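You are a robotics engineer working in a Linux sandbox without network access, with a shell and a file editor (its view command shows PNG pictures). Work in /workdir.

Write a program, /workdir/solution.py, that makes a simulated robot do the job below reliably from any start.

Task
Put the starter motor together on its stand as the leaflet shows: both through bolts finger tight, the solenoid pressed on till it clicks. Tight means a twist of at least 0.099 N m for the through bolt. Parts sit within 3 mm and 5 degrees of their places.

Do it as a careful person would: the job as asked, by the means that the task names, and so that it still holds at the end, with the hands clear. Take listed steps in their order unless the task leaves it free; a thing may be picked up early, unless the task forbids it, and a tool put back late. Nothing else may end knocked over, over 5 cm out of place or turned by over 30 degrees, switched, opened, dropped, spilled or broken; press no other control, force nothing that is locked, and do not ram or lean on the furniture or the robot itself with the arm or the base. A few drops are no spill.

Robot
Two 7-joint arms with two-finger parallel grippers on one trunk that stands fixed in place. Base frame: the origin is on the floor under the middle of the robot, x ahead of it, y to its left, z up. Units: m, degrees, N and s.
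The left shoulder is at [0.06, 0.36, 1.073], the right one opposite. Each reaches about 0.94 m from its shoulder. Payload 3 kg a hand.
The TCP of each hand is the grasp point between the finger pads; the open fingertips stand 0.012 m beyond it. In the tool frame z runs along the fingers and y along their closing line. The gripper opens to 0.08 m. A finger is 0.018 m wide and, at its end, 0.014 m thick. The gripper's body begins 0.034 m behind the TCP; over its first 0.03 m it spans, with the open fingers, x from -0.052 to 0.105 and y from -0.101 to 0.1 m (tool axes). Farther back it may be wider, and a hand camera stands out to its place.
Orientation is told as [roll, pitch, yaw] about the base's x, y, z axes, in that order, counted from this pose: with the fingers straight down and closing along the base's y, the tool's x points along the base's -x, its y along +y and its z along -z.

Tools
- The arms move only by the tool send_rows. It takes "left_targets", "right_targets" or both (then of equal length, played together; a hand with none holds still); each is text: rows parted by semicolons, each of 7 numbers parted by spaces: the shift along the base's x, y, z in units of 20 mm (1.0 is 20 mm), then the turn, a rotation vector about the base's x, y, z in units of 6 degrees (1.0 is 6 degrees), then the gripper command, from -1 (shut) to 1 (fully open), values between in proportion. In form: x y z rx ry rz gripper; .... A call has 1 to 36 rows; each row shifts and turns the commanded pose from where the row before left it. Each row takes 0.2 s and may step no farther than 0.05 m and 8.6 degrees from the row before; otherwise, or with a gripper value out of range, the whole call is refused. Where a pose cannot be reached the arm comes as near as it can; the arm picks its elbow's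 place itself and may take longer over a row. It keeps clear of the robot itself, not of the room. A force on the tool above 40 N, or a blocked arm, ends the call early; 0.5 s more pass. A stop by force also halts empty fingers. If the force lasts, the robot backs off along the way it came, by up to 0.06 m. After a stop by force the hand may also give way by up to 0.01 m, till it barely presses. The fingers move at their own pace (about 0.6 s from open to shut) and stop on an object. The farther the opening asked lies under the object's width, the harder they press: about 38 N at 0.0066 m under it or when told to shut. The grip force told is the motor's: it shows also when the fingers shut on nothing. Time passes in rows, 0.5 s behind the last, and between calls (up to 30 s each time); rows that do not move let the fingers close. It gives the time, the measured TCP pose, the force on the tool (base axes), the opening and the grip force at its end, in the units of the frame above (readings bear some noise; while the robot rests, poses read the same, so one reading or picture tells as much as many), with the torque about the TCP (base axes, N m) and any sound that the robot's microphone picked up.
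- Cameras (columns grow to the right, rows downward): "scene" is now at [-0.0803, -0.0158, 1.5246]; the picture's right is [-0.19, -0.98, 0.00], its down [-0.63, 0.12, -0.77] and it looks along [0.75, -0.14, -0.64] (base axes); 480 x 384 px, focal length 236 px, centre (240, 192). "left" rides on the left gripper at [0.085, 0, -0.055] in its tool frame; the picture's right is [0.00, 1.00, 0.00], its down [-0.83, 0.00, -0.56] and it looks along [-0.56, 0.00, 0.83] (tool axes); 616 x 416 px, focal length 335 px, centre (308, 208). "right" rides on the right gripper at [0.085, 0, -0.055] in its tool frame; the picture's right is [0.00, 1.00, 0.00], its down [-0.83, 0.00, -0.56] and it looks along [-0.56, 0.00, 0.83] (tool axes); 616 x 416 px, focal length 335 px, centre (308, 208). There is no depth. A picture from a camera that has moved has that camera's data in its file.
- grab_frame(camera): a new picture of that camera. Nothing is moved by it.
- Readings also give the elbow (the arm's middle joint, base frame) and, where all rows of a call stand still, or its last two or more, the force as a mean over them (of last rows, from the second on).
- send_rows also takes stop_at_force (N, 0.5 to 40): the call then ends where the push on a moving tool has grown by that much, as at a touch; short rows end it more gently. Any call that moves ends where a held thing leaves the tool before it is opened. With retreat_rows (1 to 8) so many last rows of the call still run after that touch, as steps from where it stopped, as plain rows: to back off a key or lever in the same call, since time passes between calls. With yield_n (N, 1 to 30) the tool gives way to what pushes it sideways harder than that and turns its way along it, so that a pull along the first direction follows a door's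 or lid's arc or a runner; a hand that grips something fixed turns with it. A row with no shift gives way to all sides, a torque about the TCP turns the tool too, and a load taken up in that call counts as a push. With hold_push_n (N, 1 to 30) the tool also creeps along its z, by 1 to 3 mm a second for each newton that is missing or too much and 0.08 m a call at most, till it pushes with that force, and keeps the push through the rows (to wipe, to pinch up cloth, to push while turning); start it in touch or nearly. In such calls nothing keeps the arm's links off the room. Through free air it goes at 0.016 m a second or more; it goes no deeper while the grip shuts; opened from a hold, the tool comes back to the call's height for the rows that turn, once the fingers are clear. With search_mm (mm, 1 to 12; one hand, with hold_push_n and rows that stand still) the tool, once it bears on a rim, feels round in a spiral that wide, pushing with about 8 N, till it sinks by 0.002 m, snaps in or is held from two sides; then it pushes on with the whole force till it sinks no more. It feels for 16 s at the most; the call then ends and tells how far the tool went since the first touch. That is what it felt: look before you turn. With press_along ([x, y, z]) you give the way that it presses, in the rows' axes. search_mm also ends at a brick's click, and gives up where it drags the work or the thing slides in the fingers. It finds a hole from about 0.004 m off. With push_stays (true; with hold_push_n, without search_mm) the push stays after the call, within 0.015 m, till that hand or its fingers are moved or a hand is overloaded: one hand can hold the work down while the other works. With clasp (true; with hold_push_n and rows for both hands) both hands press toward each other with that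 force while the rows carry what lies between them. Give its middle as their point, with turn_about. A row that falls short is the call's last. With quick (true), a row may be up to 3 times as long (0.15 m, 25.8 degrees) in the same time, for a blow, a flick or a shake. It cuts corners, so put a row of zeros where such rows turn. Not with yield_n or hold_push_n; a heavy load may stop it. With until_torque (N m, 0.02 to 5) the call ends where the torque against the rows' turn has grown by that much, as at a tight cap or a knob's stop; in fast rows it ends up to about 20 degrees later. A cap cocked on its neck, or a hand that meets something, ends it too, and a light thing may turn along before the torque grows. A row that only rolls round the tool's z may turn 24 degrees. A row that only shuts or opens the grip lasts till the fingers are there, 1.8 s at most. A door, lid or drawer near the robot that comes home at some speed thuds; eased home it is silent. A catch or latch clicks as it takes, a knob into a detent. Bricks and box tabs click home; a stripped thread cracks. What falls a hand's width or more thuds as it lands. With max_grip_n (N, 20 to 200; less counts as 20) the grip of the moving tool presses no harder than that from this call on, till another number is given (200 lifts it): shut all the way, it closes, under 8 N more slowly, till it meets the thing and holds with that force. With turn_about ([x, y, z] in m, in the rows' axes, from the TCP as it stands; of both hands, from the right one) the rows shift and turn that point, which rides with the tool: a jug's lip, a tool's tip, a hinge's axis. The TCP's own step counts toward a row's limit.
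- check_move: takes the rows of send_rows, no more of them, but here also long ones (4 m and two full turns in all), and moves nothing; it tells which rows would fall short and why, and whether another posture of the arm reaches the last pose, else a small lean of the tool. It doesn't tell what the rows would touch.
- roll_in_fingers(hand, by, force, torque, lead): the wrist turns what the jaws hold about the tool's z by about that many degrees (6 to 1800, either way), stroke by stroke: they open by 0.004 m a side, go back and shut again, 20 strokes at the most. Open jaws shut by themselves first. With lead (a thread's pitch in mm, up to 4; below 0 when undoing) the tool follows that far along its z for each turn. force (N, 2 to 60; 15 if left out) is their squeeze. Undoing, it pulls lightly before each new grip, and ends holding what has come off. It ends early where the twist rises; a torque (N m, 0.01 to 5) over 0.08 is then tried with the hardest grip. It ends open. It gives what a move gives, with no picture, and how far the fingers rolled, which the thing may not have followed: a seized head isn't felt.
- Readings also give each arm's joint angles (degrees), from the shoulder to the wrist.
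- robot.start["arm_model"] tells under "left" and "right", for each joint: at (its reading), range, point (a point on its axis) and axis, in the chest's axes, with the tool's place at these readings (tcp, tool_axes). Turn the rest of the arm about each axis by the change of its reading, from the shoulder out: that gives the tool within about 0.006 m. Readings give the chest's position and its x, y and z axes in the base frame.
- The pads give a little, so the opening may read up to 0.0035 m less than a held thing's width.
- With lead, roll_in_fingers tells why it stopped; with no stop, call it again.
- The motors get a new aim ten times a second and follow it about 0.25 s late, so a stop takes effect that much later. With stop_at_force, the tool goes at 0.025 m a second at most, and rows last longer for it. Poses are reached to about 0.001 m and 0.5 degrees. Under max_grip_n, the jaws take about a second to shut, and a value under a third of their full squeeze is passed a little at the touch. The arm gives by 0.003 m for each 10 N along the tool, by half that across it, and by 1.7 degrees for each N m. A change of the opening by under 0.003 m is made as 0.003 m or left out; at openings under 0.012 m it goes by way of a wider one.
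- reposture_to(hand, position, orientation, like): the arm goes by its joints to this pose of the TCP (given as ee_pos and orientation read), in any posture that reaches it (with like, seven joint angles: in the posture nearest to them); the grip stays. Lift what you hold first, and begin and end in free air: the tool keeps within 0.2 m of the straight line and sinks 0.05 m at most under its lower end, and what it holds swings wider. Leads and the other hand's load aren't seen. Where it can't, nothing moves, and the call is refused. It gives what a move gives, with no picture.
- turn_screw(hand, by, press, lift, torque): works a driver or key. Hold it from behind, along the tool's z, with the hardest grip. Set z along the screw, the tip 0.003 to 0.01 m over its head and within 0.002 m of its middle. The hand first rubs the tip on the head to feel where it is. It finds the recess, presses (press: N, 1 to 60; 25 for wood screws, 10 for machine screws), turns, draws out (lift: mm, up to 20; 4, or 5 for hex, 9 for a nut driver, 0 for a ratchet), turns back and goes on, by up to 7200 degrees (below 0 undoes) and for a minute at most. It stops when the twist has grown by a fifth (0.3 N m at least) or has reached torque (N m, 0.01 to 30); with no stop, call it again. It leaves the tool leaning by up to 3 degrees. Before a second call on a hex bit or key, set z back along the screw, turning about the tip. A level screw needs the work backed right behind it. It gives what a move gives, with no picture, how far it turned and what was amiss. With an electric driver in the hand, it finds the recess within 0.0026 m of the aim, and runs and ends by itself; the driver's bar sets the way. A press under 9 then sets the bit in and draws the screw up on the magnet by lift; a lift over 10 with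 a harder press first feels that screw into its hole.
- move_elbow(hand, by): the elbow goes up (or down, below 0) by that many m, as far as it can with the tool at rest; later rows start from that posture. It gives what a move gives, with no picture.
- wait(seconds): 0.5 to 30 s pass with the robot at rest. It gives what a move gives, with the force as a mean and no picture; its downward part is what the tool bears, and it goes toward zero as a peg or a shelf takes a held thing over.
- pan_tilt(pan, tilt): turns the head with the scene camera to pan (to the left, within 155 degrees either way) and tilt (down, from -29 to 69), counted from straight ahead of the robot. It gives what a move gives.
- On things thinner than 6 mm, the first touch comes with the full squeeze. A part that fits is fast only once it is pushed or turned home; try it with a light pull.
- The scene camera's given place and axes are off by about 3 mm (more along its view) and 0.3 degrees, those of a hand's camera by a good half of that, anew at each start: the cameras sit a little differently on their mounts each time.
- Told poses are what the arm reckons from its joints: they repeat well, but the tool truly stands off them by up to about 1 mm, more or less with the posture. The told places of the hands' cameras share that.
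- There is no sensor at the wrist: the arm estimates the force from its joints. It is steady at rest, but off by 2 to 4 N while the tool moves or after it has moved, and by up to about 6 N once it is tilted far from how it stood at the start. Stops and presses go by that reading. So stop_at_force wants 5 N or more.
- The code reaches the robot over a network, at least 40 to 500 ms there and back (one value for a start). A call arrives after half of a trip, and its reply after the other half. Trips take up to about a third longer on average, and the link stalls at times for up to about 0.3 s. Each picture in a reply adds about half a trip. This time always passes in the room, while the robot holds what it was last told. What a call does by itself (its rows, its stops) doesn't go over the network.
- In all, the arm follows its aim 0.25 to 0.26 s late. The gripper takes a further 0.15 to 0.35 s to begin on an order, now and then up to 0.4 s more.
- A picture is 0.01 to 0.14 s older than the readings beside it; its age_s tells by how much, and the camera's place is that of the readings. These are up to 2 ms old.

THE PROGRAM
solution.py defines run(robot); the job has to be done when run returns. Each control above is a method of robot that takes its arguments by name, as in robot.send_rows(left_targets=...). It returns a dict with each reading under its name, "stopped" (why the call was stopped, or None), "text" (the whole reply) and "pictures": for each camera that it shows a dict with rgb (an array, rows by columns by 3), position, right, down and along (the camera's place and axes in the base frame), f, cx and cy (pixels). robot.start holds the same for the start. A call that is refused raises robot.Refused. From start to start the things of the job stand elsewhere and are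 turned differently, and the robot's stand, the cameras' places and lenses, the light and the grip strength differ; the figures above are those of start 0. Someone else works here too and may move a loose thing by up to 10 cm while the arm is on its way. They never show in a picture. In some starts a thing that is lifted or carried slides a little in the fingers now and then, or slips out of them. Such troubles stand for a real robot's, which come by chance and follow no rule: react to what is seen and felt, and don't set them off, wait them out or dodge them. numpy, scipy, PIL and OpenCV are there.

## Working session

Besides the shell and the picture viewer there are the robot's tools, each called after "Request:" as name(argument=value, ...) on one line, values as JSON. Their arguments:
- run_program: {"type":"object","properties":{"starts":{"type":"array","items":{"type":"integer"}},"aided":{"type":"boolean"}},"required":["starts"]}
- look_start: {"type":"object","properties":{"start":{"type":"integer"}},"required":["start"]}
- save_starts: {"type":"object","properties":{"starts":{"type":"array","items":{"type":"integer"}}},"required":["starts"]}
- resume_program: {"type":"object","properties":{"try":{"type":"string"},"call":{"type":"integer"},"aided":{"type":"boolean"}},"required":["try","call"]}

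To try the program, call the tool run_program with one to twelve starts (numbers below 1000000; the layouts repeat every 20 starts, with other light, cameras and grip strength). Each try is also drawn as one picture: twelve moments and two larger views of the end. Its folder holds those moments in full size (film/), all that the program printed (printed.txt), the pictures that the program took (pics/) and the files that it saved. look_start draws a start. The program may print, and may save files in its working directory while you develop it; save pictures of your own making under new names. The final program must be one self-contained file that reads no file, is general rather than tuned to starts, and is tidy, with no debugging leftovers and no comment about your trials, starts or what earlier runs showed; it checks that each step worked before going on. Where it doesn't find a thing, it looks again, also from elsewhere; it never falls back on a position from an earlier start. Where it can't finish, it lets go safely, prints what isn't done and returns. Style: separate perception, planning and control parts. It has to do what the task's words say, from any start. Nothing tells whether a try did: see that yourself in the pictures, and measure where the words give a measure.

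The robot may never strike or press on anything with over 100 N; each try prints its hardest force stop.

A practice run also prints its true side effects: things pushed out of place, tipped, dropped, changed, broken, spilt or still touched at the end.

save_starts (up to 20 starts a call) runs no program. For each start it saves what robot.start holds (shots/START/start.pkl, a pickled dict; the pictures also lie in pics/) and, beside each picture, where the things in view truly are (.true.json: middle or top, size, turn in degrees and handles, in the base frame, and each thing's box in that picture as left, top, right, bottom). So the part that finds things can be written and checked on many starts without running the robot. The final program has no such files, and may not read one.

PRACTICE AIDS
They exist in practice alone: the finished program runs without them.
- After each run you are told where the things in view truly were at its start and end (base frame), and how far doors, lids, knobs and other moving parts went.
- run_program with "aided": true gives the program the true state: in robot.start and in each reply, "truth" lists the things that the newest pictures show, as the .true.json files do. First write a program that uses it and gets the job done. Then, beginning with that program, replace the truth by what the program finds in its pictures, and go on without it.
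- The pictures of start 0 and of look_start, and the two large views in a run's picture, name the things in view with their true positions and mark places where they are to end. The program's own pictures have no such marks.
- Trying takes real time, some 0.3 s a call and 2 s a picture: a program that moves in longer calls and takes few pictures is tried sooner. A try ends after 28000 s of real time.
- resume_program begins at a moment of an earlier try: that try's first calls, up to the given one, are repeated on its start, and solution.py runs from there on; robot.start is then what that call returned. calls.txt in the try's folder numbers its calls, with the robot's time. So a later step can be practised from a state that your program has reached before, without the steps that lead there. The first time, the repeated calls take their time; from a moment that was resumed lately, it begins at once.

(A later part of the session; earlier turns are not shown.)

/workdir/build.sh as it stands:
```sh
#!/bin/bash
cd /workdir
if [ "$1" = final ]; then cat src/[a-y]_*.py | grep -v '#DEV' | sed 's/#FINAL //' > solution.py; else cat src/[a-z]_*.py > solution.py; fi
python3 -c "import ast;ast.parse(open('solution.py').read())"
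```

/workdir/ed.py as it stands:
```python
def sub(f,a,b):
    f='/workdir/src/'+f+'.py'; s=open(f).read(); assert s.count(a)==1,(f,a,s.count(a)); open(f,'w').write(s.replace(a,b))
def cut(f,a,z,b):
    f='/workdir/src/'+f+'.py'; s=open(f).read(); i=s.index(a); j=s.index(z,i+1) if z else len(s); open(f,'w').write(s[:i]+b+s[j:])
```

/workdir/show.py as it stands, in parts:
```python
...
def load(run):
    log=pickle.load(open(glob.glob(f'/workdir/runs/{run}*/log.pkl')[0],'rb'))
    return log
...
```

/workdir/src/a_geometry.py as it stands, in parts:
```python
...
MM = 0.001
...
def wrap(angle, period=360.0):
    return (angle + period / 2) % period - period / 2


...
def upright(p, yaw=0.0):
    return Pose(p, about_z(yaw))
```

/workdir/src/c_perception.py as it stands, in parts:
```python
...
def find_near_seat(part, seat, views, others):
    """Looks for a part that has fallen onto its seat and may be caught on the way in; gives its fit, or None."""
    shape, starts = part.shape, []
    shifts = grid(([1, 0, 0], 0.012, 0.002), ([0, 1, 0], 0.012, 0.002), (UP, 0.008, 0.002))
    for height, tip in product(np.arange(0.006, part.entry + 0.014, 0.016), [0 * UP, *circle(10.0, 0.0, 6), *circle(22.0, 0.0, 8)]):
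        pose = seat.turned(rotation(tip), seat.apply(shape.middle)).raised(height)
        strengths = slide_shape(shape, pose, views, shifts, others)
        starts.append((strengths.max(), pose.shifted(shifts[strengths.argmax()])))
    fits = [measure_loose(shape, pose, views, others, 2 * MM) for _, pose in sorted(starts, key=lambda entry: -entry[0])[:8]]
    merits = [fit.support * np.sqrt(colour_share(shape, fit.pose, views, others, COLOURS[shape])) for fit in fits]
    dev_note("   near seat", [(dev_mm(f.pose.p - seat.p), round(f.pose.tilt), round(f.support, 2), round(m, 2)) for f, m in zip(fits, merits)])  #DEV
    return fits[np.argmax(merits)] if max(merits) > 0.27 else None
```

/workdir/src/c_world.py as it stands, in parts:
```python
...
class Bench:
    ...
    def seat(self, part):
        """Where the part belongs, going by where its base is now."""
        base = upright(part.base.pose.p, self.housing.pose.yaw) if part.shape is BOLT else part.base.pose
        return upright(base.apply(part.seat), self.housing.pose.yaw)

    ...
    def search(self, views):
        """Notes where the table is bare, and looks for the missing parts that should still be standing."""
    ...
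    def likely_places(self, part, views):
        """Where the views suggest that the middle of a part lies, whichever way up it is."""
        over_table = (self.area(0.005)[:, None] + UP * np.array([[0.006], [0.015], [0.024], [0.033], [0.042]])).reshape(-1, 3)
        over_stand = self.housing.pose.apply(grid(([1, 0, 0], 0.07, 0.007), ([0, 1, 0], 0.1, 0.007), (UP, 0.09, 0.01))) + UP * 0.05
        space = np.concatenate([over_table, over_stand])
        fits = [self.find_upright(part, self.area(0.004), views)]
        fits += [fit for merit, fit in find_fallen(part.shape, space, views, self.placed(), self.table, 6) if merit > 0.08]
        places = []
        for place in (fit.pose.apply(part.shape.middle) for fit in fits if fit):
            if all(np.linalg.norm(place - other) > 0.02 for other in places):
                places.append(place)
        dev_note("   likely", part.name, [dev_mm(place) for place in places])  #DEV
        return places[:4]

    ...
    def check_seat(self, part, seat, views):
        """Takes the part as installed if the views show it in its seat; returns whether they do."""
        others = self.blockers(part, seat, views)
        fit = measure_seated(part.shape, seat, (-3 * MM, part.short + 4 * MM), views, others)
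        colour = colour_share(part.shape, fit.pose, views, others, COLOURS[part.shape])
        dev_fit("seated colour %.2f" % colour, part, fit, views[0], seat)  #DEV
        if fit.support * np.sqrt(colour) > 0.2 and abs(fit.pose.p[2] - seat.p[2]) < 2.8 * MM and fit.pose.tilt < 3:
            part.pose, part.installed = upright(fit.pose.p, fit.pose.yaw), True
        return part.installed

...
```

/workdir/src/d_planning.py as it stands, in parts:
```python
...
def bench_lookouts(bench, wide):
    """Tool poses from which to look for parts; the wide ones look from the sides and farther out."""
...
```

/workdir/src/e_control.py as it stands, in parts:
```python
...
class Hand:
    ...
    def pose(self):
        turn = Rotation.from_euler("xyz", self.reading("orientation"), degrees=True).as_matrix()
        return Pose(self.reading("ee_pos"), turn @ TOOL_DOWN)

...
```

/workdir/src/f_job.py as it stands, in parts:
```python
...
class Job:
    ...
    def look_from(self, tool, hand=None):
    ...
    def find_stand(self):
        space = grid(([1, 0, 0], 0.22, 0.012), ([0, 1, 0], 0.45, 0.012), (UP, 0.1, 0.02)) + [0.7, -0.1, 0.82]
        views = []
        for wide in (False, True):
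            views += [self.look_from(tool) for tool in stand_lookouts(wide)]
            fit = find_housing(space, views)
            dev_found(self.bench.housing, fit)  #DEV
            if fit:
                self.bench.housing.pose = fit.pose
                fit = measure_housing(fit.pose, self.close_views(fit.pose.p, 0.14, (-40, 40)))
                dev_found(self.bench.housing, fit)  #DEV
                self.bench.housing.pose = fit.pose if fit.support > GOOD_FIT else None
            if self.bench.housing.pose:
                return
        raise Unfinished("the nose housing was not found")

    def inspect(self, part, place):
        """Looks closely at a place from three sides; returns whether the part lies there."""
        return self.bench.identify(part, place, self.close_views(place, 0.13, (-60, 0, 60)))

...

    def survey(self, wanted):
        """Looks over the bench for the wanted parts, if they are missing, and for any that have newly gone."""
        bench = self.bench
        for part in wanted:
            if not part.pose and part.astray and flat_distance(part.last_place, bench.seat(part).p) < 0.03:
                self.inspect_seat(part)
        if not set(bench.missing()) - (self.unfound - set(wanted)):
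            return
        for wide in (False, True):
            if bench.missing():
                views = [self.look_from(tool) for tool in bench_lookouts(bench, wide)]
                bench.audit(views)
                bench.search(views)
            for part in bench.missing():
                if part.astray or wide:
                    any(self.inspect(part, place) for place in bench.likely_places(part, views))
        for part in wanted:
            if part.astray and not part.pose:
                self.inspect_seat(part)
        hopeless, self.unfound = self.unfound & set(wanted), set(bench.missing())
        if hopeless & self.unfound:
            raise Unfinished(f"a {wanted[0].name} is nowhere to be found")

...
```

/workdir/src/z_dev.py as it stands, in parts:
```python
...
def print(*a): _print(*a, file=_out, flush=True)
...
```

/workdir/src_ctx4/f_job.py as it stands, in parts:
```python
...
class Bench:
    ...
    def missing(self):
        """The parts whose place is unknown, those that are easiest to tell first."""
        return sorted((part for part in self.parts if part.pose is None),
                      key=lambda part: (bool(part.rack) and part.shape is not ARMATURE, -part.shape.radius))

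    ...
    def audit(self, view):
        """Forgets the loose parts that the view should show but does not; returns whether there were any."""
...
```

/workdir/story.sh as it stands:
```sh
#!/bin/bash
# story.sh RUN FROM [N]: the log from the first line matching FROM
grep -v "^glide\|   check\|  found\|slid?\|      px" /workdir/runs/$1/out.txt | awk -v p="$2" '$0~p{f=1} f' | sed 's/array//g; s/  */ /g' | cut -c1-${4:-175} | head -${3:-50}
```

```bash
cd /workdir; for d in runs/02[2-4]_*; do grep -h "seated colour" $d/out.txt | grep planet\ gear | sed 's/array//g; s/\[/ /g; s/\]/ /g' | python3 -c "
import sys,re
o=[]
for l in sys.stdin:
    m=re.search(r'seated colour (\S+) (.*?) moved (.*?) sup (\S+)/(\d+)',l)
    v=[float(x) for x in m[3].split()]
    o.append('%s/%s/%.1f'%(m[4],m[1],v[2]))
print('$d'[5:], ' '.join(o))
"; done; ./story.sh 024_start9 "===== solenoid plunger" 40
```

```text
022_start10 
022_start14 0.55/0.63/-0.2 0.64/0.75/0.7 0.53/0.79/0.6
022_start3 0.65/0.71/0.7 0.70/0.80/0.8 0.59/0.50/0.4
022_start8 0.54/0.70/1.5 0.43/0.68/-2.2 0.74/0.80/1.1
023_start1 0.55/0.64/1.7 0.56/0.62/-3.1 0.41/0.60/-2.1 0.58/0.80/0.9
023_start10 0.73/0.79/1.1 0.54/0.85/-1.4 0.53/0.47/0.5
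023_start12 0.39/0.63/1.9 0.58/0.81/1.3 0.51/0.79/-0.0
023_start13 0.59/0.76/-0.1 0.62/0.41/-0.5 0.67/0.74/0.6
023_start5 0.61/0.64/1.9 0.66/0.74/0.9 0.51/0.49/-0.9
023_start8 0.42/0.75/-1.6 0.41/0.62/-1.6 0.73/0.81/0.7
024_start11 
024_start15 0.54/0.64/-1.4 0.50/0.70/-1.4 0.38/0.27/-2.1 0.33/0.27/-2.4 0.32/0.26/-2.1 0.28/0.28/-1.3 0.34/0.27/-2.3 0.28/0.26/-2.4 0.35/0.27/-2.4 0.37/0.26/-2.4 0.36/0.28/-1.5 0.35/0.26/-2.7 0.32/0.26/-2.4 0.31/0.26/-2.7 0.28/0.27/-2.0 0.27/0.21/12.8 0.35/0.27/-2.0 0.31/0.27/-1.7
024_start16 0.40/0.80/-1.3 0.50/0.52/1.2 0.52/0.79/0.2
024_start2 0.54/0.59/-2.9 0.57/0.61/-0.7 0.63/0.43/0.3 0.61/0.80/0.5
024_start4 0.53/0.82/-1.1 0.68/0.49/-0.2 0.58/0.81/0.5
024_start6 0.43/0.60/0.5 0.67/0.74/1.2 0.60/0.77/0.3
024_start7 
024_start9 0.44/0.74/-2.9 0.53/0.67/0.7 0.61/0.51/1.2 0.53/0.80/0.3
===== solenoid plunger 1418.5
plan solenoid plunger tilt 0 right pick [ 861.5 -304.5 793.6] [ 0.65 0.17 -0.74] swing 11 w 20.0 place [ 771.2 -177.8 857.1] [ 0.09 0.66 -0.74] swing 68 cost 95 real 1632
 fit 164 hover solenoid plunger moved [-1.4 -0.7 -0.2] [ 0.2 -0.9 0. ] sup 0.53/181 at [ 860.5 -305.1 746.5] yaw 0.0
grip [ 0.5 -0. 0.2] 20.0 0.0192 37.7 [-0.1 -1.9 1.1]
FORCED DROP solenoid plunger at [ 776.3 -185.9 918.2] share 0.78
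solenoid plunger: forced; trying again.
SETBACK at call 584 [('left', ([ 500.4, 450.6, 1049.7]), 0.0797), ('right', ([ 776.7, -185.1, 1005.2]), 0.0)]
 TRUTH solenoid plunger [0.766, -0.173, 0.836] [0.816, 0.856] yaw 21.0 tilt 74
===== solenoid plunger 1458.0
UNTWIST right [-5.5, -15.2, -5.8, 138.5, -1.7, 56.9, -10.3]
 fit 165 seated colour 0.85 solenoid plunger moved [ 0.6 -0.1 -2.7] [0. 0.3 0. ] sup 0.29/219 at [ 771.7 -177.9 807.4] yaw 0.0
SNAP at call 594 real 1685
===== solenoid 1480.9
plan solenoid tilt 0 right pick [ 624.3 -319.1 798.4] [-0.17 0.65 -0.74] swing 101 w 42.0 place [ 771.1 -177.8 883.1] [ 0.22 0.63 -0.74] swing 57 cost 122 real 1687
 fit 170 yaw solenoid moved [-0.2 0.1 -1.4] [ 0. -0. -0.6] sup 0.69/769 at [ 624.1 -319. 740.1] yaw 33.5
 fit 171 hover solenoid moved [-0.2 -0.7 -0.8] [ 0. -0. 0.] sup 0.61/559 at [ 623.9 -319.7 739.2] yaw 33.5
grip [ 0.2 -0.7 -0.5] 42.0 0.0434 37.8 [ 2. -2.3 -0.7]
 fit 172 held solenoid moved [-0.1 -0.2 0.2] [ 0.3 -0.1 0. ] sup 0.61/459 at [ 771.4 -177.2 883.2] yaw -0.4
 fit 172 base nose housing moved [-0.4 0.5 0.5] [0. 0.1 0.1] sup 0.67/492 at [ 770.7 -119.3 827.8] yaw 0.1
 fit 173 held solenoid moved [ 0. 0.1 -0. ] [-0.1 0. -0. ] sup 0.61/460 at [ 770.3 -177.4 866.8] yaw 0.2
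 fit 174 held solenoid moved [-0. -0.1 0. ] [ 0. -0. 0.] sup 0.58/459 at [ 770.9 -177.1 867.7] yaw 0.2
down True [-0.1 -0. 23.4] [ 1.6 -1.9 -4.5] 0.0434
 TRUTH solenoid [0.771, -0.176, 0.888] [0.85, 0.925] yaw -90.0 tilt 1
down True [ 1.6 0.3 22.9] [ 1.1 -1.9 -3.3] 0.0434
 TRUTH solenoid [0.772, -0.176, 0.887] [0.849, 0.925] yaw -90.0 tilt 2
down True [-0.3 1.1 23.5] [ 1.6 -2.3 -4.4] 0.0434
 TRUTH solenoid [0.77, -0.175, 0.888] [0.85, 0.926] yaw -91.0 tilt 2
down True [-1. -0.3 23.2] [ 2.8 -3.1 -4.1] 0.0434
 TRUTH solenoid [0.77, -0.177, 0.888] [0.849, 0.926] yaw -91.0 tilt 3
down True [ 0.2 -1. 23. ] [ 1.8 -2.7 -4.3] 0.0433
 TRUTH solenoid [0.771, -0.177, 0.887] [0.849, 0.926] yaw -91.0 tilt 3
 fit 180 held solenoid moved [0.2 0.5 0. ] [ 2.7 -0.9 0. ] sup 0.57/475 at [ 771.2 -175.3 883.7] yaw 0.1
 fit 180 base nose housing moved [-0.1 -0.4 -0.1] [0. 0. 0.] sup 0.66/495 at [ 770.6 -119.7 827.8] yaw 0.2
 fit 181 held solenoid moved [-0. 0. 0.1] [ 0.4 -0.1 0. ] sup 0.59/477 at [ 770.5 -177.9 867.3] yaw 0.2
down True [ 0.4 -0.4 23.6] [ 1.6 -1.8 -4.3] 0.0433
 TRUTH solenoid [0.771, -0.177, 0.888] [0.85, 0.925] yaw -91.0 tilt 0
down True [ 1.7 -0.7 23.2] [ 2. -1.5 -5.1] 0.0433
 TRUTH solenoid [0.772, -0.177, 0.887] [0.85, 0.924] yaw -91.0 tilt 0
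down True [ 0.4 0.6 23.7] [ 1.7 -2.1 -4.9] 0.0433
 TRUTH solenoid [0.771, -0.176, 0.888] [0.851, 0.925] yaw -91.0 tilt 0
```

```bash
cd /workdir; python3 - <<'E'
from ed import *
sub('c_world','''        if fit.support * np.sqrt(colour) > 0.2 and abs(fit.pose.p[2] - seat.p[2]) < 2.8 * MM and fit.pose.tilt < 3:
            part.pose, part.installed = upright(fit.pose.p, fit.pose.yaw), True
''','''        seen = fit.support > 0.34 and fit.support * np.sqrt(colour) > 0.24
        if seen and fit.pose.p[2] - seat.p[2] < 2.8 * MM and fit.pose.tilt < 3:
            yaw = self.housing.pose.yaw + (wrap(fit.pose.yaw - self.housing.pose.yaw, part.shape.period) if part.keyed else 0.0)
            part.pose, part.installed = upright(fit.pose.p, yaw), True
''')
sub('c_perception','max(merits) > 0.27','max(merits) > 0.33')
sub('c_world','''        over_table = (self.area(0.005)[:, None]''','''        area = self.area(0.005)
        area = area[area[:, 0] > self.clear_table[:, 0].min(initial=area[:, 0].mean()) - 0.02]
        over_table = (area[:, None]''')
cut('f_job','''        if not set(bench.missing()) - (self.unfound''','''        for part in wanted:
            if part.astray and not part.pose''','''        for wide in (False, True):
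            if self.sought(wanted):
                views = [self.look_from(tool) for tool in bench_lookouts(bench, wide)]
                bench.audit(views)
                bench.search(views)
            for part in self.sought(wanted):
                if part.astray or wide:
                    any(self.inspect(part, place) for place in bench.likely_places(part, views))
''')
sub('f_job','''    def survey(self, wanted):
        """Looks over the bench for the wanted parts, if they are missing, and for any that have newly gone."""
''','''    def sought(self, wanted):
        """The missing parts that are wanted now or have newly gone."""
        return [part for part in self.bench.missing() if part in wanted or part not in self.unfound]

    def survey(self, wanted):
        """Looks over the bench for the parts that are sought."""
''')
E
grep -n "def survey" -A28 src/f_job.py; grep -h "clear" runs/024_start2/out.txt | head -3; python3 - <<'E'
import pickle,glob
for f in sorted(glob.glob('/workdir/runs/02[34]_*/snaps.pkl')):
    S=pickle.load(open(f,'rb'))
    s=S[max(S)]
    c=s['clear']; print(f[14:-10], c.min(0).round(3), c.max(0).round(3), s['parts'][0][0][0].round(4))
E
```

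```text
140:    def survey(self, wanted):
141-        """Looks over the bench for the parts that are sought."""
142-        bench = self.bench
143-        for part in wanted:
144-            if not part.pose and part.astray and flat_distance(part.last_place, bench.seat(part).p) < 0.03:
145-                self.inspect_seat(part)
146-        for wide in (False, True):
147-            if self.sought(wanted):
148-                views = [self.look_from(tool) for tool in bench_lookouts(bench, wide)]
149-                bench.audit(views)
150-                bench.search(views)
151-            for part in self.sought(wanted):
152-                if part.astray or wide:
153-                    any(self.inspect(part, place) for place in bench.likely_places(part, views))
154-        for part in wanted:
155-            if part.astray and not part.pose:
156-                self.inspect_seat(part)
157-        hopeless, self.unfound = self.unfound & set(wanted), set(bench.missing())
158-        if hopeless & self.unfound:
159-            raise Unfinished(f"a {wanted[0].name} is nowhere to be found")
160-
161-    def measure_yaw(self, part, hand):
162-        """Measures from above how a standing part is turned; returns whether it was seen."""
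163-        views = self.close_views(part.pose.apply(UP * part.shape.height), 0.06, (-40, 40), hand)
164-        return self.bench.remeasure(part, views, 5 * MM, (3.0, 3.0, 0.5, 0.0, 0.0, 5.0), any_yaw=True)
165-
166-    # ---- Taking and putting -------------------------------------------------
167-
168-    def choose(self, parts):
023_start1 [ 0.571 -0.672  0.741] [0.895 0.42  0.741] [ 0.7697 -0.12    0.8272]
023_start10 [ 0.571 -0.648  0.74 ] [0.895 0.396 0.74 ] [ 0.7702 -0.1205  0.8273]
023_start12 [ 0.57  -0.624  0.74 ] [0.894 0.396 0.74 ] [ 0.7698 -0.1208  0.8266]
023_start13 [ 0.558 -0.672  0.74 ] [0.894 0.42  0.74 ] [ 0.77   -0.1197  0.8271]
023_start5 [ 0.567 -0.637  0.74 ] [0.891 0.395 0.74 ] [ 0.7676 -0.1211  0.8265]
023_start8 [ 0.571 -0.636  0.74 ] [0.895 0.396 0.74 ] [ 0.7706 -0.1201  0.8274]
024_start11 [ 0.57  -0.636  0.74 ] [0.894 0.396 0.74 ] [ 0.77   -0.1201  0.8271]
024_start15 [ 0.57  -0.637  0.74 ] [0.894 0.395 0.74 ] [ 0.7701 -0.1208  0.8269]
024_start16 [ 0.57  -0.636  0.74 ] [0.894 0.408 0.74 ] [ 0.7708 -0.1206  0.8272]
024_start2 [ 0.558 -0.672  0.74 ] [0.894 0.42  0.74 ] [ 0.7705 -0.1203  0.8268]
024_start4 [ 0.57  -0.636  0.739] [0.894 0.396 0.739] [ 0.7697 -0.1194  0.8275]
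024_start6 [ 0.57  -0.636  0.74 ] [0.894 0.384 0.74 ] [ 0.7704 -0.1202  0.8272]
024_start7 [ 0.57  -0.648  0.739] [0.894 0.384 0.739] [ 0.7704 -0.1207  0.8269]
024_start9 [ 0.571 -0.636  0.74 ] [0.895 0.396 0.74 ] [ 0.7711 -0.1199  0.8273]
```

```bash
cd /workdir; python3 - <<'E'
from ed import *
sub('c_world','area[:, 0].mean()) - 0.02]','area[:, 0].mean()) - 0.045]')
E
./build.sh final; python3 -m pyflakes solution.py 2>&1 | head; grep -n "dev_\|DEV" solution.py | head; wc solution.py
```

```text
python3.13: No module named pyflakes
  2305  13774 115895 solution.py
```

Request:
run_program(starts=[60,61,62,63,64,65,66,67,68,69], aided=false)

```text
start 60: the program ran to its end; ended at 1434 s after 467 calls; force stops 0; side effects: none; picture: runs/025_start60/film.png
truly, at the start (base frame, m): pinion drive middle [0.632, 0.039, 0.763], turned -73.0 degrees; ring gear middle [0.625, 0.135, 0.752], turned -65.0 degrees; planet carrier middle [0.86, 0.06, 0.79], turned -90.0 degrees; planet gear middle [0.647, -0.058, 0.746], turned -114.0 degrees; planet gear middle [0.646, -0.137, 0.746], turned -81.0 degrees; planet gear middle [0.592, -0.172, 0.746], turned -63.0 degrees; gear cover middle [0.759, 0.185, 0.749], turned -62.0 degrees; armature middle [0.86, 0.14, 0.798], turned -90.0 degrees; field yoke middle [0.79, -0.313, 0.774], turned -78.0 degrees; brush holder middle [0.754, 0.044, 0.748], turned -117.0 degrees; end cover middle [0.727, -0.399, 0.755], turned -88.0 degrees; solenoid plunger middle [0.86, -0.305, 0.77], turned -90.0 degrees; through bolt middle [0.857, -0.36, 0.812], turned -90.0 degrees; through bolt middle [0.863, -0.415, 0.812], turned -90.0 degrees; solenoid middle [0.651, -0.316, 0.777], turned -65.0 degrees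; starter nose housing middle [0.77, -0.142, 0.79], turned -90.0 degrees
truly, at the end (base frame, m): ring gear middle [0.77, -0.121, 0.838], turned -87.0 degrees; gear cover middle [0.771, -0.12, 0.856], turned -77.0 degrees; armature middle [0.77, -0.121, 0.889], turned -113.0 degrees; field yoke middle [0.77, -0.121, 0.887], turned -33.0 degrees; brush holder middle [0.77, -0.121, 0.925], turned -89.0 degrees; end cover middle [0.77, -0.12, 0.939], turned -90.0 degrees; solenoid plunger middle [0.77, -0.179, 0.835], turned -21.0 degrees; through bolt middle [0.811, -0.121, 0.89], turned -131.0 degrees; through bolt middle [0.729, -0.121, 0.89], turned -97.0 degrees; solenoid middle [0.77, -0.179, 0.863], turned -90.0 degrees
The starter motor is assembled.

start 61: the program ran to its end; ended at 1332 s after 465 calls; force stops 0; side effects: none; picture: runs/025_start61/film.png
truly, at the start (base frame, m): pinion drive middle [0.601, 0.001, 0.763], turned -85.0 degrees; ring gear middle [0.617, 0.12, 0.752], turned -104.0 degrees; planet carrier middle [0.86, 0.06, 0.79], turned -90.0 degrees; planet gear middle [0.684, -0.182, 0.746], turned -69.0 degrees; planet gear middle [0.713, 0.003, 0.746], turned -109.0 degrees; planet gear middle [0.625, -0.086, 0.746], turned -107.0 degrees; gear cover middle [0.74, 0.162, 0.749], turned -97.0 degrees; armature middle [0.86, 0.14, 0.798], turned -90.0 degrees; field yoke middle [0.707, -0.296, 0.774], turned -115.0 degrees; brush holder middle [0.778, 0.04, 0.748], turned -95.0 degrees; end cover middle [0.715, -0.404, 0.755], turned -107.0 degrees; solenoid plunger middle [0.86, -0.305, 0.77], turned -90.0 degrees; through bolt middle [0.857, -0.36, 0.812], turned -90.0 degrees; through bolt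 middle [0.863, -0.415, 0.812], turned -90.0 degrees; solenoid middle [0.579, -0.297, 0.777], turned -77.0 degrees; starter nose housing middle [0.77, -0.142, 0.79], turned -90.0 degrees
truly, at the end (base frame, m): ring gear middle [0.771, -0.12, 0.838], turned -126.0 degrees; gear cover middle [0.771, -0.12, 0.856], turned -134.0 degrees; armature middle [0.77, -0.121, 0.889], turned -112.0 degrees; field yoke middle [0.771, -0.12, 0.887], turned -115.0 degrees; brush holder middle [0.77, -0.12, 0.925], turned -91.0 degrees; end cover middle [0.77, -0.121, 0.939], turned -90.0 degrees; solenoid plunger middle [0.771, -0.178, 0.835], turned -22.0 degrees; through bolt middle [0.729, -0.121, 0.89], turned -125.0 degrees; solenoid middle [0.771, -0.178, 0.863], turned -89.0 degrees
The starter motor is assembled.

start 62: the program ran to its end; ended at 1096 s after 443 calls; force stops 0; side effects: none; picture: runs/025_start62/film.png
truly, at the start (base frame, m): pinion drive middle [0.62, 0.037, 0.763], turned -72.0 degrees; ring gear middle [0.613, 0.123, 0.752], turned -111.0 degrees; planet carrier middle [0.86, 0.06, 0.79], turned -90.0 degrees; planet gear middle [0.677, -0.15, 0.746], turned -115.0 degrees; planet gear middle [0.583, -0.098, 0.746], turned -66.0 degrees; planet gear middle [0.634, -0.164, 0.746], turned -96.0 degrees; gear cover middle [0.741, 0.166, 0.749], turned -108.0 degrees; armature middle [0.86, 0.14, 0.798], turned -90.0 degrees; field yoke middle [0.763, -0.267, 0.774], turned -99.0 degrees; brush holder middle [0.752, 0.038, 0.748], turned -84.0 degrees; end cover middle [0.701, -0.43, 0.755], turned -93.0 degrees; solenoid plunger middle [0.86, -0.305, 0.77], turned -90.0 degrees; through bolt middle [0.857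, -0.36, 0.812], turned -90.0 degrees; through bolt middle [0.863, -0.415, 0.812], turned -90.0 degrees; solenoid middle [0.62, -0.291, 0.777], turned -108.0 degrees
truly, at the end (base frame, m): ring gear middle [0.77, -0.121, 0.838], turned -133.0 degrees; gear cover middle [0.77, -0.121, 0.856], turned -122.0 degrees; armature middle [0.771, -0.122, 0.889], turned -113.0 degrees; field yoke middle [0.771, -0.121, 0.887], turned -128.0 degrees; brush holder middle [0.771, -0.121, 0.925], turned -89.0 degrees; end cover middle [0.77, -0.121, 0.939], turned -90.0 degrees; solenoid plunger middle [0.77, -0.18, 0.835], turned -38.0 degrees; through bolt middle [0.811, -0.121, 0.89], turned -109.0 degrees; through bolt middle [0.729, -0.121, 0.89], turned -92.0 degrees; solenoid middle [0.77, -0.179, 0.863], turned -90.0 degrees
The starter motor is assembled.

start 63: the program ran to its end; ended at 1473 s after 576 calls; force stops 0; side effects: none; picture: runs/025_start63/film.png
truly, at the start (base frame, m): pinion drive middle [0.66, 0.031, 0.763], turned -83.0 degrees; ring gear middle [0.621, 0.163, 0.752], turned -79.0 degrees; planet carrier middle [0.86, 0.06, 0.79], turned -90.0 degrees; planet gear middle [0.658, -0.167, 0.746], turned -66.0 degrees; planet gear middle [0.714, -0.229, 0.746], turned -88.0 degrees; planet gear middle [0.576, -0.075, 0.746], turned -103.0 degrees; gear cover middle [0.727, 0.133, 0.749], turned -72.0 degrees; armature middle [0.86, 0.14, 0.798], turned -90.0 degrees; field yoke middle [0.733, -0.309, 0.774], turned -90.0 degrees; brush holder middle [0.76, 0.03, 0.748], turned -96.0 degrees; end cover middle [0.686, -0.412, 0.755], turned -67.0 degrees; solenoid plunger middle [0.86, -0.305, 0.77], turned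 -90.0 degrees; through bolt middle [0.857, -0.36, 0.812], turned -90.0 degrees; through bolt middle [0.863, -0.415, 0.812], turned -90.0 degrees; solenoid middle [0.649, -0.31, 0.777], turned -76.0 degrees
truly, at the end (base frame, m): ring gear middle [0.771, -0.12, 0.838], turned -101.0 degrees; gear cover middle [0.771, -0.119, 0.856], turned -101.0 degrees; armature middle [0.771, -0.119, 0.889], turned -112.0 degrees; field yoke middle [0.771, -0.119, 0.887], turned -74.0 degrees; brush holder middle [0.771, -0.119, 0.925], turned -89.0 degrees; end cover middle [0.771, -0.119, 0.939], turned -89.0 degrees; solenoid plunger middle [0.772, -0.178, 0.835], turned -22.0 degrees; through bolt middle [0.729, -0.12, 0.89], turned -89.0 degrees; solenoid middle [0.771, -0.178, 0.863], turned -89.0 degrees
pinion drive: something has been moved; trying again.
planet gear: it is hard to get at and has been looked at again; trying again.
The starter motor is assembled.

start 64: the program ran to its end; ended at 1300 s after 447 calls; force stops 0; side effects: none; picture: runs/025_start64/film.png
truly, at the start (base frame, m): pinion drive middle [0.599, 0.058, 0.763], turned -74.0 degrees; ring gear middle [0.648, 0.142, 0.752], turned -92.0 degrees; planet carrier middle [0.86, 0.06, 0.79], turned -90.0 degrees; planet gear middle [0.614, -0.044, 0.746], turned -122.0 degrees; planet gear middle [0.668, -0.121, 0.746], turned -93.0 degrees; planet gear middle [0.628, -0.116, 0.746], turned -105.0 degrees; gear cover middle [0.763, 0.13, 0.749], turned -90.0 degrees; armature middle [0.86, 0.14, 0.798], turned -90.0 degrees; field yoke middle [0.744, -0.286, 0.774], turned -103.0 degrees; brush holder middle [0.703, 0.027, 0.748], turned -106.0 degrees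; end cover middle [0.696, -0.424, 0.755], turned -69.0 degrees; solenoid plunger middle [0.86, -0.305, 0.77], turned -90.0 degrees; through bolt middle [0.857, -0.36, 0.812], turned -90.0 degrees; through bolt middle [0.863, -0.415, 0.812], turned -90.0 degrees; solenoid middle [0.578, -0.276, 0.777], turned -98.0 degrees; starter nose housing middle [0.77, -0.142, 0.79], turned -90.0 degrees
truly, at the end (base frame, m): ring gear middle [0.771, -0.12, 0.838], turned -113.0 degrees; gear cover middle [0.771, -0.12, 0.856], turned -112.0 degrees; armature middle [0.771, -0.12, 0.889], turned -112.0 degrees; field yoke middle [0.771, -0.12, 0.887], turned -87.0 degrees; brush holder middle [0.771, -0.12, 0.925], turned -90.0 degrees; end cover middle [0.771, -0.12, 0.939], turned -89.0 degrees; solenoid plunger middle [0.771, -0.178, 0.835], turned -22.0 degrees; through bolt middle [0.729, -0.121, 0.89], turned -89.0 degrees; through bolt middle [0.811, -0.119, 0.89], turned -104.0 degrees; solenoid middle [0.771, -0.178, 0.863], turned -89.0 degrees
The starter motor is assembled.

start 65: the program ran to its end; ended at 1233 s after 470 calls; force stops 0; side effects: none; picture: runs/025_start65/film.png
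truly, at the start (base frame, m): pinion drive middle [0.643, 0.029, 0.763], turned -75.0 degrees; ring gear middle [0.616, 0.116, 0.752], turned -105.0 degrees; planet carrier middle [0.86, 0.06, 0.79], turned -90.0 degrees; planet gear middle [0.596, -0.063, 0.746], turned -80.0 degrees; planet gear middle [0.637, -0.072, 0.746], turned -62.0 degrees; planet gear middle [0.64, -0.274, 0.746], turned -116.0 degrees; gear cover middle [0.761, 0.188, 0.749], turned -87.0 degrees; armature middle [0.86, 0.14, 0.798], turned -90.0 degrees; field yoke middle [0.718, -0.283, 0.774], turned -73.0 degrees; brush holder middle [0.781, 0.031, 0.748], turned -71.0 degrees; end cover middle [0.642, -0.418, 0.755], turned -86.0 degrees; solenoid plunger middle [0.86, -0.305, 0.77], turned -90.0 degrees; through bolt middle [0.857, -0.36, 0.812], turned -90.0 degrees; through bolt middle [0.863, -0.415, 0.812], turned -90.0 degrees; solenoid middle [0.605, -0.332, 0.777], turned -59.0 degrees; starter nose housing middle [0.77, -0.142, 0.79], turned -90.0 degrees
truly, at the end (base frame, m): ring gear middle [0.77, -0.121, 0.838], turned -126.0 degrees; gear cover middle [0.77, -0.121, 0.856], turned -101.0 degrees; armature middle [0.77, -0.121, 0.889], turned -113.0 degrees; field yoke middle [0.77, -0.121, 0.887], turned -89.0 degrees; brush holder middle [0.77, -0.122, 0.925], turned -91.0 degrees; end cover middle [0.77, -0.12, 0.939], turned -91.0 degrees; solenoid plunger middle [0.771, -0.179, 0.835], turned -39.0 degrees; through bolt middle [0.811, -0.121, 0.89], turned -119.0 degrees; through bolt middle [0.729, -0.121, 0.89], turned -89.0 degrees; solenoid middle [0.77, -0.179, 0.863], turned -91.0 degrees
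through bolt: it is not in its seat; trying again.
The starter motor is assembled.

start 66: the program ran to its end; ended at 1163 s after 474 calls; force stops 0; side effects: none; picture: runs/025_start66/film.png
truly, at the start (base frame, m): pinion drive middle [0.593, 0.008, 0.763], turned -69.0 degrees; ring gear middle [0.661, 0.189, 0.752], turned -57.0 degrees; planet carrier middle [0.86, 0.06, 0.79], turned -90.0 degrees; planet gear middle [0.573, -0.155, 0.746], turned -66.0 degrees; planet gear middle [0.6, -0.231, 0.746], turned -90.0 degrees; planet gear middle [0.589, -0.081, 0.746], turned -97.0 degrees; gear cover middle [0.778, 0.179, 0.749], turned -108.0 degrees; armature middle [0.86, 0.14, 0.798], turned -90.0 degrees; field yoke middle [0.718, -0.276, 0.774], turned -104.0 degrees; brush holder middle [0.742, 0.071, 0.748], turned -103.0 degrees; end cover middle [0.754, -0.386, 0.755], turned -67.0 degrees; solenoid plunger middle [0.86, -0.305, 0.77], turned -90.0 degrees; through bolt middle [0.857, -0.36, 0.812], turned -90.0 degrees; through bolt middle [0.863, -0.415, 0.812], turned -90.0 degrees; solenoid middle [0.631, -0.347, 0.777], turned -115.0 degrees; starter nose housing middle [0.77, -0.142, 0.79], turned -90.0 degrees
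truly, at the end (base frame, m): ring gear middle [0.771, -0.12, 0.838], turned -56.0 degrees; gear cover middle [0.772, -0.12, 0.856], turned -124.0 degrees; armature middle [0.771, -0.12, 0.889], turned -112.0 degrees; field yoke middle [0.771, -0.119, 0.887], turned -126.0 degrees; brush holder middle [0.771, -0.119, 0.925], turned -89.0 degrees; end cover middle [0.771, -0.119, 0.939], turned -89.0 degrees; solenoid plunger middle [0.771, -0.178, 0.835], turned -22.0 degrees; through bolt middle [0.812, -0.12, 0.89], turned -96.0 degrees; through bolt middle [0.73, -0.12, 0.89], turned -97.0 degrees; solenoid middle [0.771, -0.178, 0.863], turned -89.0 degrees
planet gear: something has been moved; trying again.
through bolt: it is not in its seat; trying again.
through bolt: it does not come free; trying again.
The starter motor is assembled.

start 67: the program ran to its end; ended at 1199 s after 478 calls; force stops 0; side effects: none; picture: runs/025_start67/film.png
truly, at the start (base frame, m): pinion drive middle [0.658, -0.001, 0.763], turned -93.0 degrees; ring gear middle [0.608, 0.111, 0.752], turned -111.0 degrees; planet carrier middle [0.86, 0.06, 0.79], turned -90.0 degrees; planet gear middle [0.664, -0.083, 0.746], turned -53.0 degrees; planet gear middle [0.623, -0.093, 0.746], turned -104.0 degrees; planet gear middle [0.602, -0.129, 0.746], turned -116.0 degrees; gear cover middle [0.748, 0.172, 0.749], turned -105.0 degrees; armature middle [0.86, 0.14, 0.798], turned -90.0 degrees; field yoke middle [0.729, -0.278, 0.774], turned -68.0 degrees; brush holder middle [0.748, 0.008, 0.748], turned -123.0 degrees; end cover middle [0.735, -0.439, 0.755], turned -99.0 degrees; solenoid plunger middle [0.86, -0.305, 0.77], turned -90.0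 degrees; through bolt middle [0.857, -0.36, 0.812], turned -90.0 degrees; through bolt middle [0.863, -0.415, 0.812], turned -90.0 degrees; solenoid middle [0.624, -0.296, 0.777], turned -118.0 degrees; starter nose housing middle [0.77, -0.142, 0.79], turned -90.0 degrees
truly, at the end (base frame, m): ring gear middle [0.771, -0.121, 0.838], turned -133.0 degrees; gear cover middle [0.771, -0.121, 0.856], turned -127.0 degrees; field yoke middle [0.771, -0.122, 0.887], turned -82.0 degrees; brush holder middle [0.771, -0.122, 0.925], turned -90.0 degrees; end cover middle [0.771, -0.121, 0.939], turned -90.0 degrees; through bolt middle [0.729, -0.121, 0.89], turned -93.0 degrees; through bolt middle [0.811, -0.12, 0.89], turned -91.0 degrees; solenoid middle [0.771, -0.179, 0.863], turned -90.0 degrees
solenoid: something has been moved; trying again.
The starter motor is assembled.

start 68: the program ran to its end; ended at 1317 s after 538 calls; force stops 0; side effects: none; picture: runs/025_start68/film.png
truly, at the start (base frame, m): pinion drive middle [0.668, -0.032, 0.763], turned -99.0 degrees; ring gear middle [0.634, 0.151, 0.752], turned -62.0 degrees; planet carrier middle [0.86, 0.06, 0.79], turned -90.0 degrees; planet gear middle [0.576, -0.129, 0.746], turned -79.0 degrees; planet gear middle [0.609, -0.076, 0.746], turned -116.0 degrees; planet gear middle [0.617, -0.144, 0.746], turned -78.0 degrees; gear cover middle [0.725, 0.194, 0.749], turned -87.0 degrees; armature middle [0.86, 0.14, 0.798], turned -90.0 degrees; field yoke middle [0.703, -0.275, 0.774], turned -92.0 degrees; brush holder middle [0.772, 0.075, 0.748], turned -61.0 degrees; end cover middle [0.739, -0.445, 0.755], turned -85.0 degrees; solenoid plunger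 middle [0.86, -0.305, 0.77], turned -90.0 degrees; through bolt middle [0.857, -0.36, 0.812], turned -90.0 degrees; through bolt middle [0.863, -0.415, 0.812], turned -90.0 degrees; solenoid middle [0.6, -0.255, 0.777], turned -84.0 degrees; starter nose housing middle [0.77, -0.142, 0.79], turned -90.0 degrees
truly, at the end (base frame, m): ring gear middle [0.771, -0.119, 0.838], turned -95.0 degrees; gear cover middle [0.771, -0.12, 0.856], turned -101.0 degrees; armature middle [0.771, -0.12, 0.889], turned -112.0 degrees; field yoke middle [0.771, -0.12, 0.887], turned -106.0 degrees; brush holder middle [0.772, -0.119, 0.925], turned -89.0 degrees; end cover middle [0.771, -0.12, 0.939], turned -89.0 degrees; solenoid plunger middle [0.772, -0.178, 0.835], turned -22.0 degrees; through bolt middle [0.73, -0.121, 0.89], turned -96.0 degrees; through bolt middle [0.811, -0.12, 0.89], turned -88.0 degrees; solenoid middle [0.771, -0.178, 0.863], turned -90.0 degrees
ring gear: it slipped out of the fingers; trying again.
ring gear: something has been moved; trying again.
The starter motor is assembled.

start 69: the program ran to its end; ended at 1516 s after 576 calls; force stops 0; side effects: none; picture: runs/025_start69/film.png
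truly, at the start (base frame, m): pinion drive middle [0.672, 0.03, 0.763], turned -101.0 degrees; ring gear middle [0.629, 0.125, 0.752], turned -83.0 degrees; planet carrier middle [0.86, 0.06, 0.79], turned -90.0 degrees; planet gear middle [0.684, -0.101, 0.746], turned -113.0 degrees; planet gear middle [0.589, -0.216, 0.746], turned -74.0 degrees; planet gear middle [0.611, -0.059, 0.746], turned -83.0 degrees; gear cover middle [0.72, 0.163, 0.749], turned -75.0 degrees; armature middle [0.86, 0.14, 0.798], turned -90.0 degrees; field yoke middle [0.757, -0.259, 0.774], turned -85.0 degrees; brush holder middle [0.772, 0.039, 0.748], turned -104.0 degrees; end cover middle [0.71, -0.434, 0.755], turned -85.0 degrees; solenoid plunger middle [0.86, -0.305, 0.77], turned -90.0 degrees; through bolt middle [0.857, -0.36, 0.812], turned -90.0 degrees; through bolt middle [0.863, -0.415, 0.812], turned -90.0 degrees; solenoid middle [0.623, -0.319, 0.777], turned -57.0 degrees; starter nose housing middle [0.77, -0.142, 0.79], turned -90.0 degrees
truly, at the end (base frame, m): ring gear middle [0.77, -0.12, 0.838], turned -105.0 degrees; gear cover middle [0.77, -0.121, 0.856], turned -105.0 degrees; field yoke middle [0.77, -0.121, 0.887], turned -34.0 degrees; brush holder middle [0.771, -0.121, 0.925], turned -90.0 degrees; end cover middle [0.77, -0.121, 0.939], turned -90.0 degrees; through bolt middle [0.729, -0.121, 0.89], turned -122.0 degrees; solenoid middle [0.77, -0.179, 0.863], turned -89.0 degrees
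planet carrier: something has been moved; trying again.
field yoke: it slipped out of the fingers; trying again.
end cover: it slipped out of the fingers; trying again.
The starter motor is assembled.
```

```bash
cd /workdir; cp solution.py solution_025.py; cp -r src src_025; ls runs/025_start61 runs/025_start61/film; ls runs/025_start61/pics | wc -l; grep -n "roll_in\|hold_push" runs/025_start61/calls.txt | cut -c1-260 | head -30
```

```text
runs/025_start61:
calls.txt
film
film.png
pics
printed.txt
solution.py

runs/025_start61/film:
00_0s.png
01_52s.png
02_104s.png
03_131s.png
04_184s.png
05_260s.png
06_360s.png
07_498s.png
08_747s.png
09_958s.png
10_1174s.png
11_1332s.png
262
340:340 746.5 s roll_in_fingers
346:346 817.3 s roll_in_fingers
352:352 888.1 s roll_in_fingers
358:358 958.0 s roll_in_fingers
364:364 986.3 s roll_in_fingers
370:370 1032.5 s roll_in_fingers
376:376 1076.1 s roll_in_fingers
382:382 1111.3 s roll_in_fingers
388:388 1137.3 s roll_in_fingers
394:394 1174.2 s roll_in_fingers
400:400 1196.9 s roll_in_fingers
```

View /workdir/runs/025_start61/film.png

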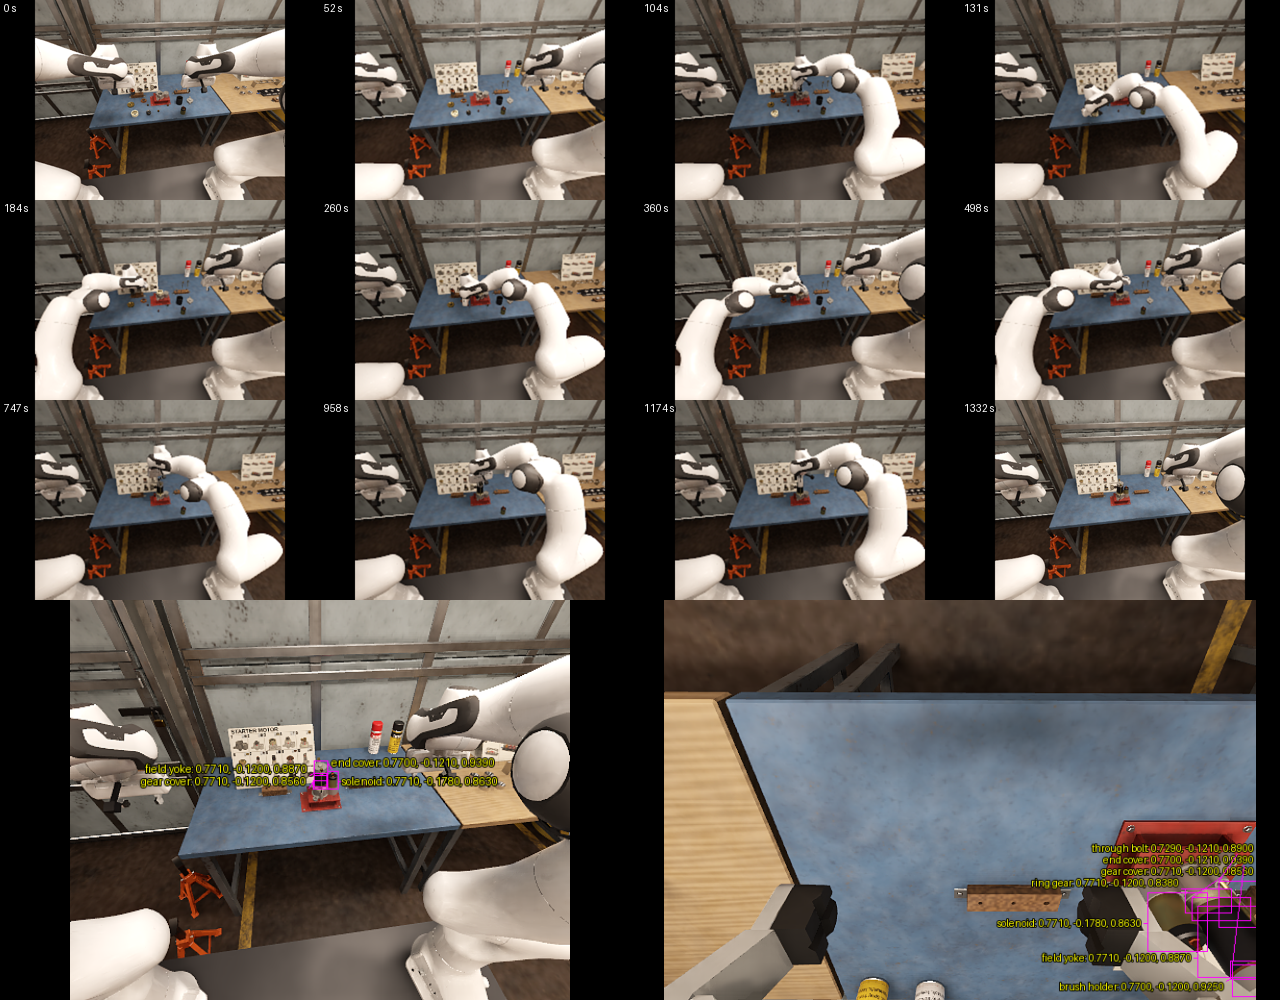

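```bash
cd /workdir; ls runs/025_start61/pics | tail -24 | tr '\n' ' '; echo; tail -32 runs/025_start61/calls.txt | tr '\n' ';'; echo; cat runs/025_start61/pics/$(ls runs/025_start61/pics | grep json | tail -1) | head -c 700; echo; for s in 60 61 62 63 64 65 66 67 68 69; do echo $s $(grep -c roll_in runs/025_start$s/calls.txt) $(ls runs/025_start$s/pics | grep -c png); done
```

```text
478_right.json 478_right.png 480_right.json 480_right.png 482_right.json 482_right.png 484_right.json 484_right.png 491_right.json 491_right.png 493_right.json 493_right.png 495_right.json 495_right.png 499_right.json 499_right.png 502_right.json 502_right.png 504_right.json 504_right.png 507_right.json 507_right.png 510_right.json 510_right.png 
434 1267.0 s send_rows;435 1268.7 s send_rows;436 1269.9 s send_rows;437 1276.1 s send_rows;438 1276.4 s grab_frame;439 1278.6 s send_rows;440 1278.9 s grab_frame;441 1280.9 s send_rows;442 1281.1 s grab_frame;443 1284.8 s send_rows;444 1286.2 s send_rows;445 1288.2 s send_rows;446 1288.5 s grab_frame;447 1289.8 s send_rows;448 1294.8 s send_rows;449 1295.2 s grab_frame;450 1299.3 s send_rows;451 1299.6 s grab_frame;452 1300.8 s check_move;453 1304.1 s send_rows;454 1304.4 s grab_frame;455 1309.3 s send_rows;456 1309.5 s grab_frame;457 1311.1 s send_rows;458 1313.1 s send_rows;459 1315.5 s send_rows;460 1317.4 s send_rows;461 1320.6 s send_rows;462 1323.3 s send_rows;463 1325.3 s send_rows;464 1326.8 s send_rows;465 1331.4 s send_rows;
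{"position": [0.7573, -0.2763, 0.9183], "right": [-0.9916, 0.129, 0.0017], "down": [0.0327, 0.2384, 0.9707], "along": [0.1248, 0.9626, -0.2406], "f": 335.4, "cx": 308.0, "cy": 208.0, "age_s": 0.091}
60 13 130
61 11 131
62 8 125
63 10 163
64 11 127
65 10 131
66 9 135
67 10 137
68 10 157
69 9 168
```

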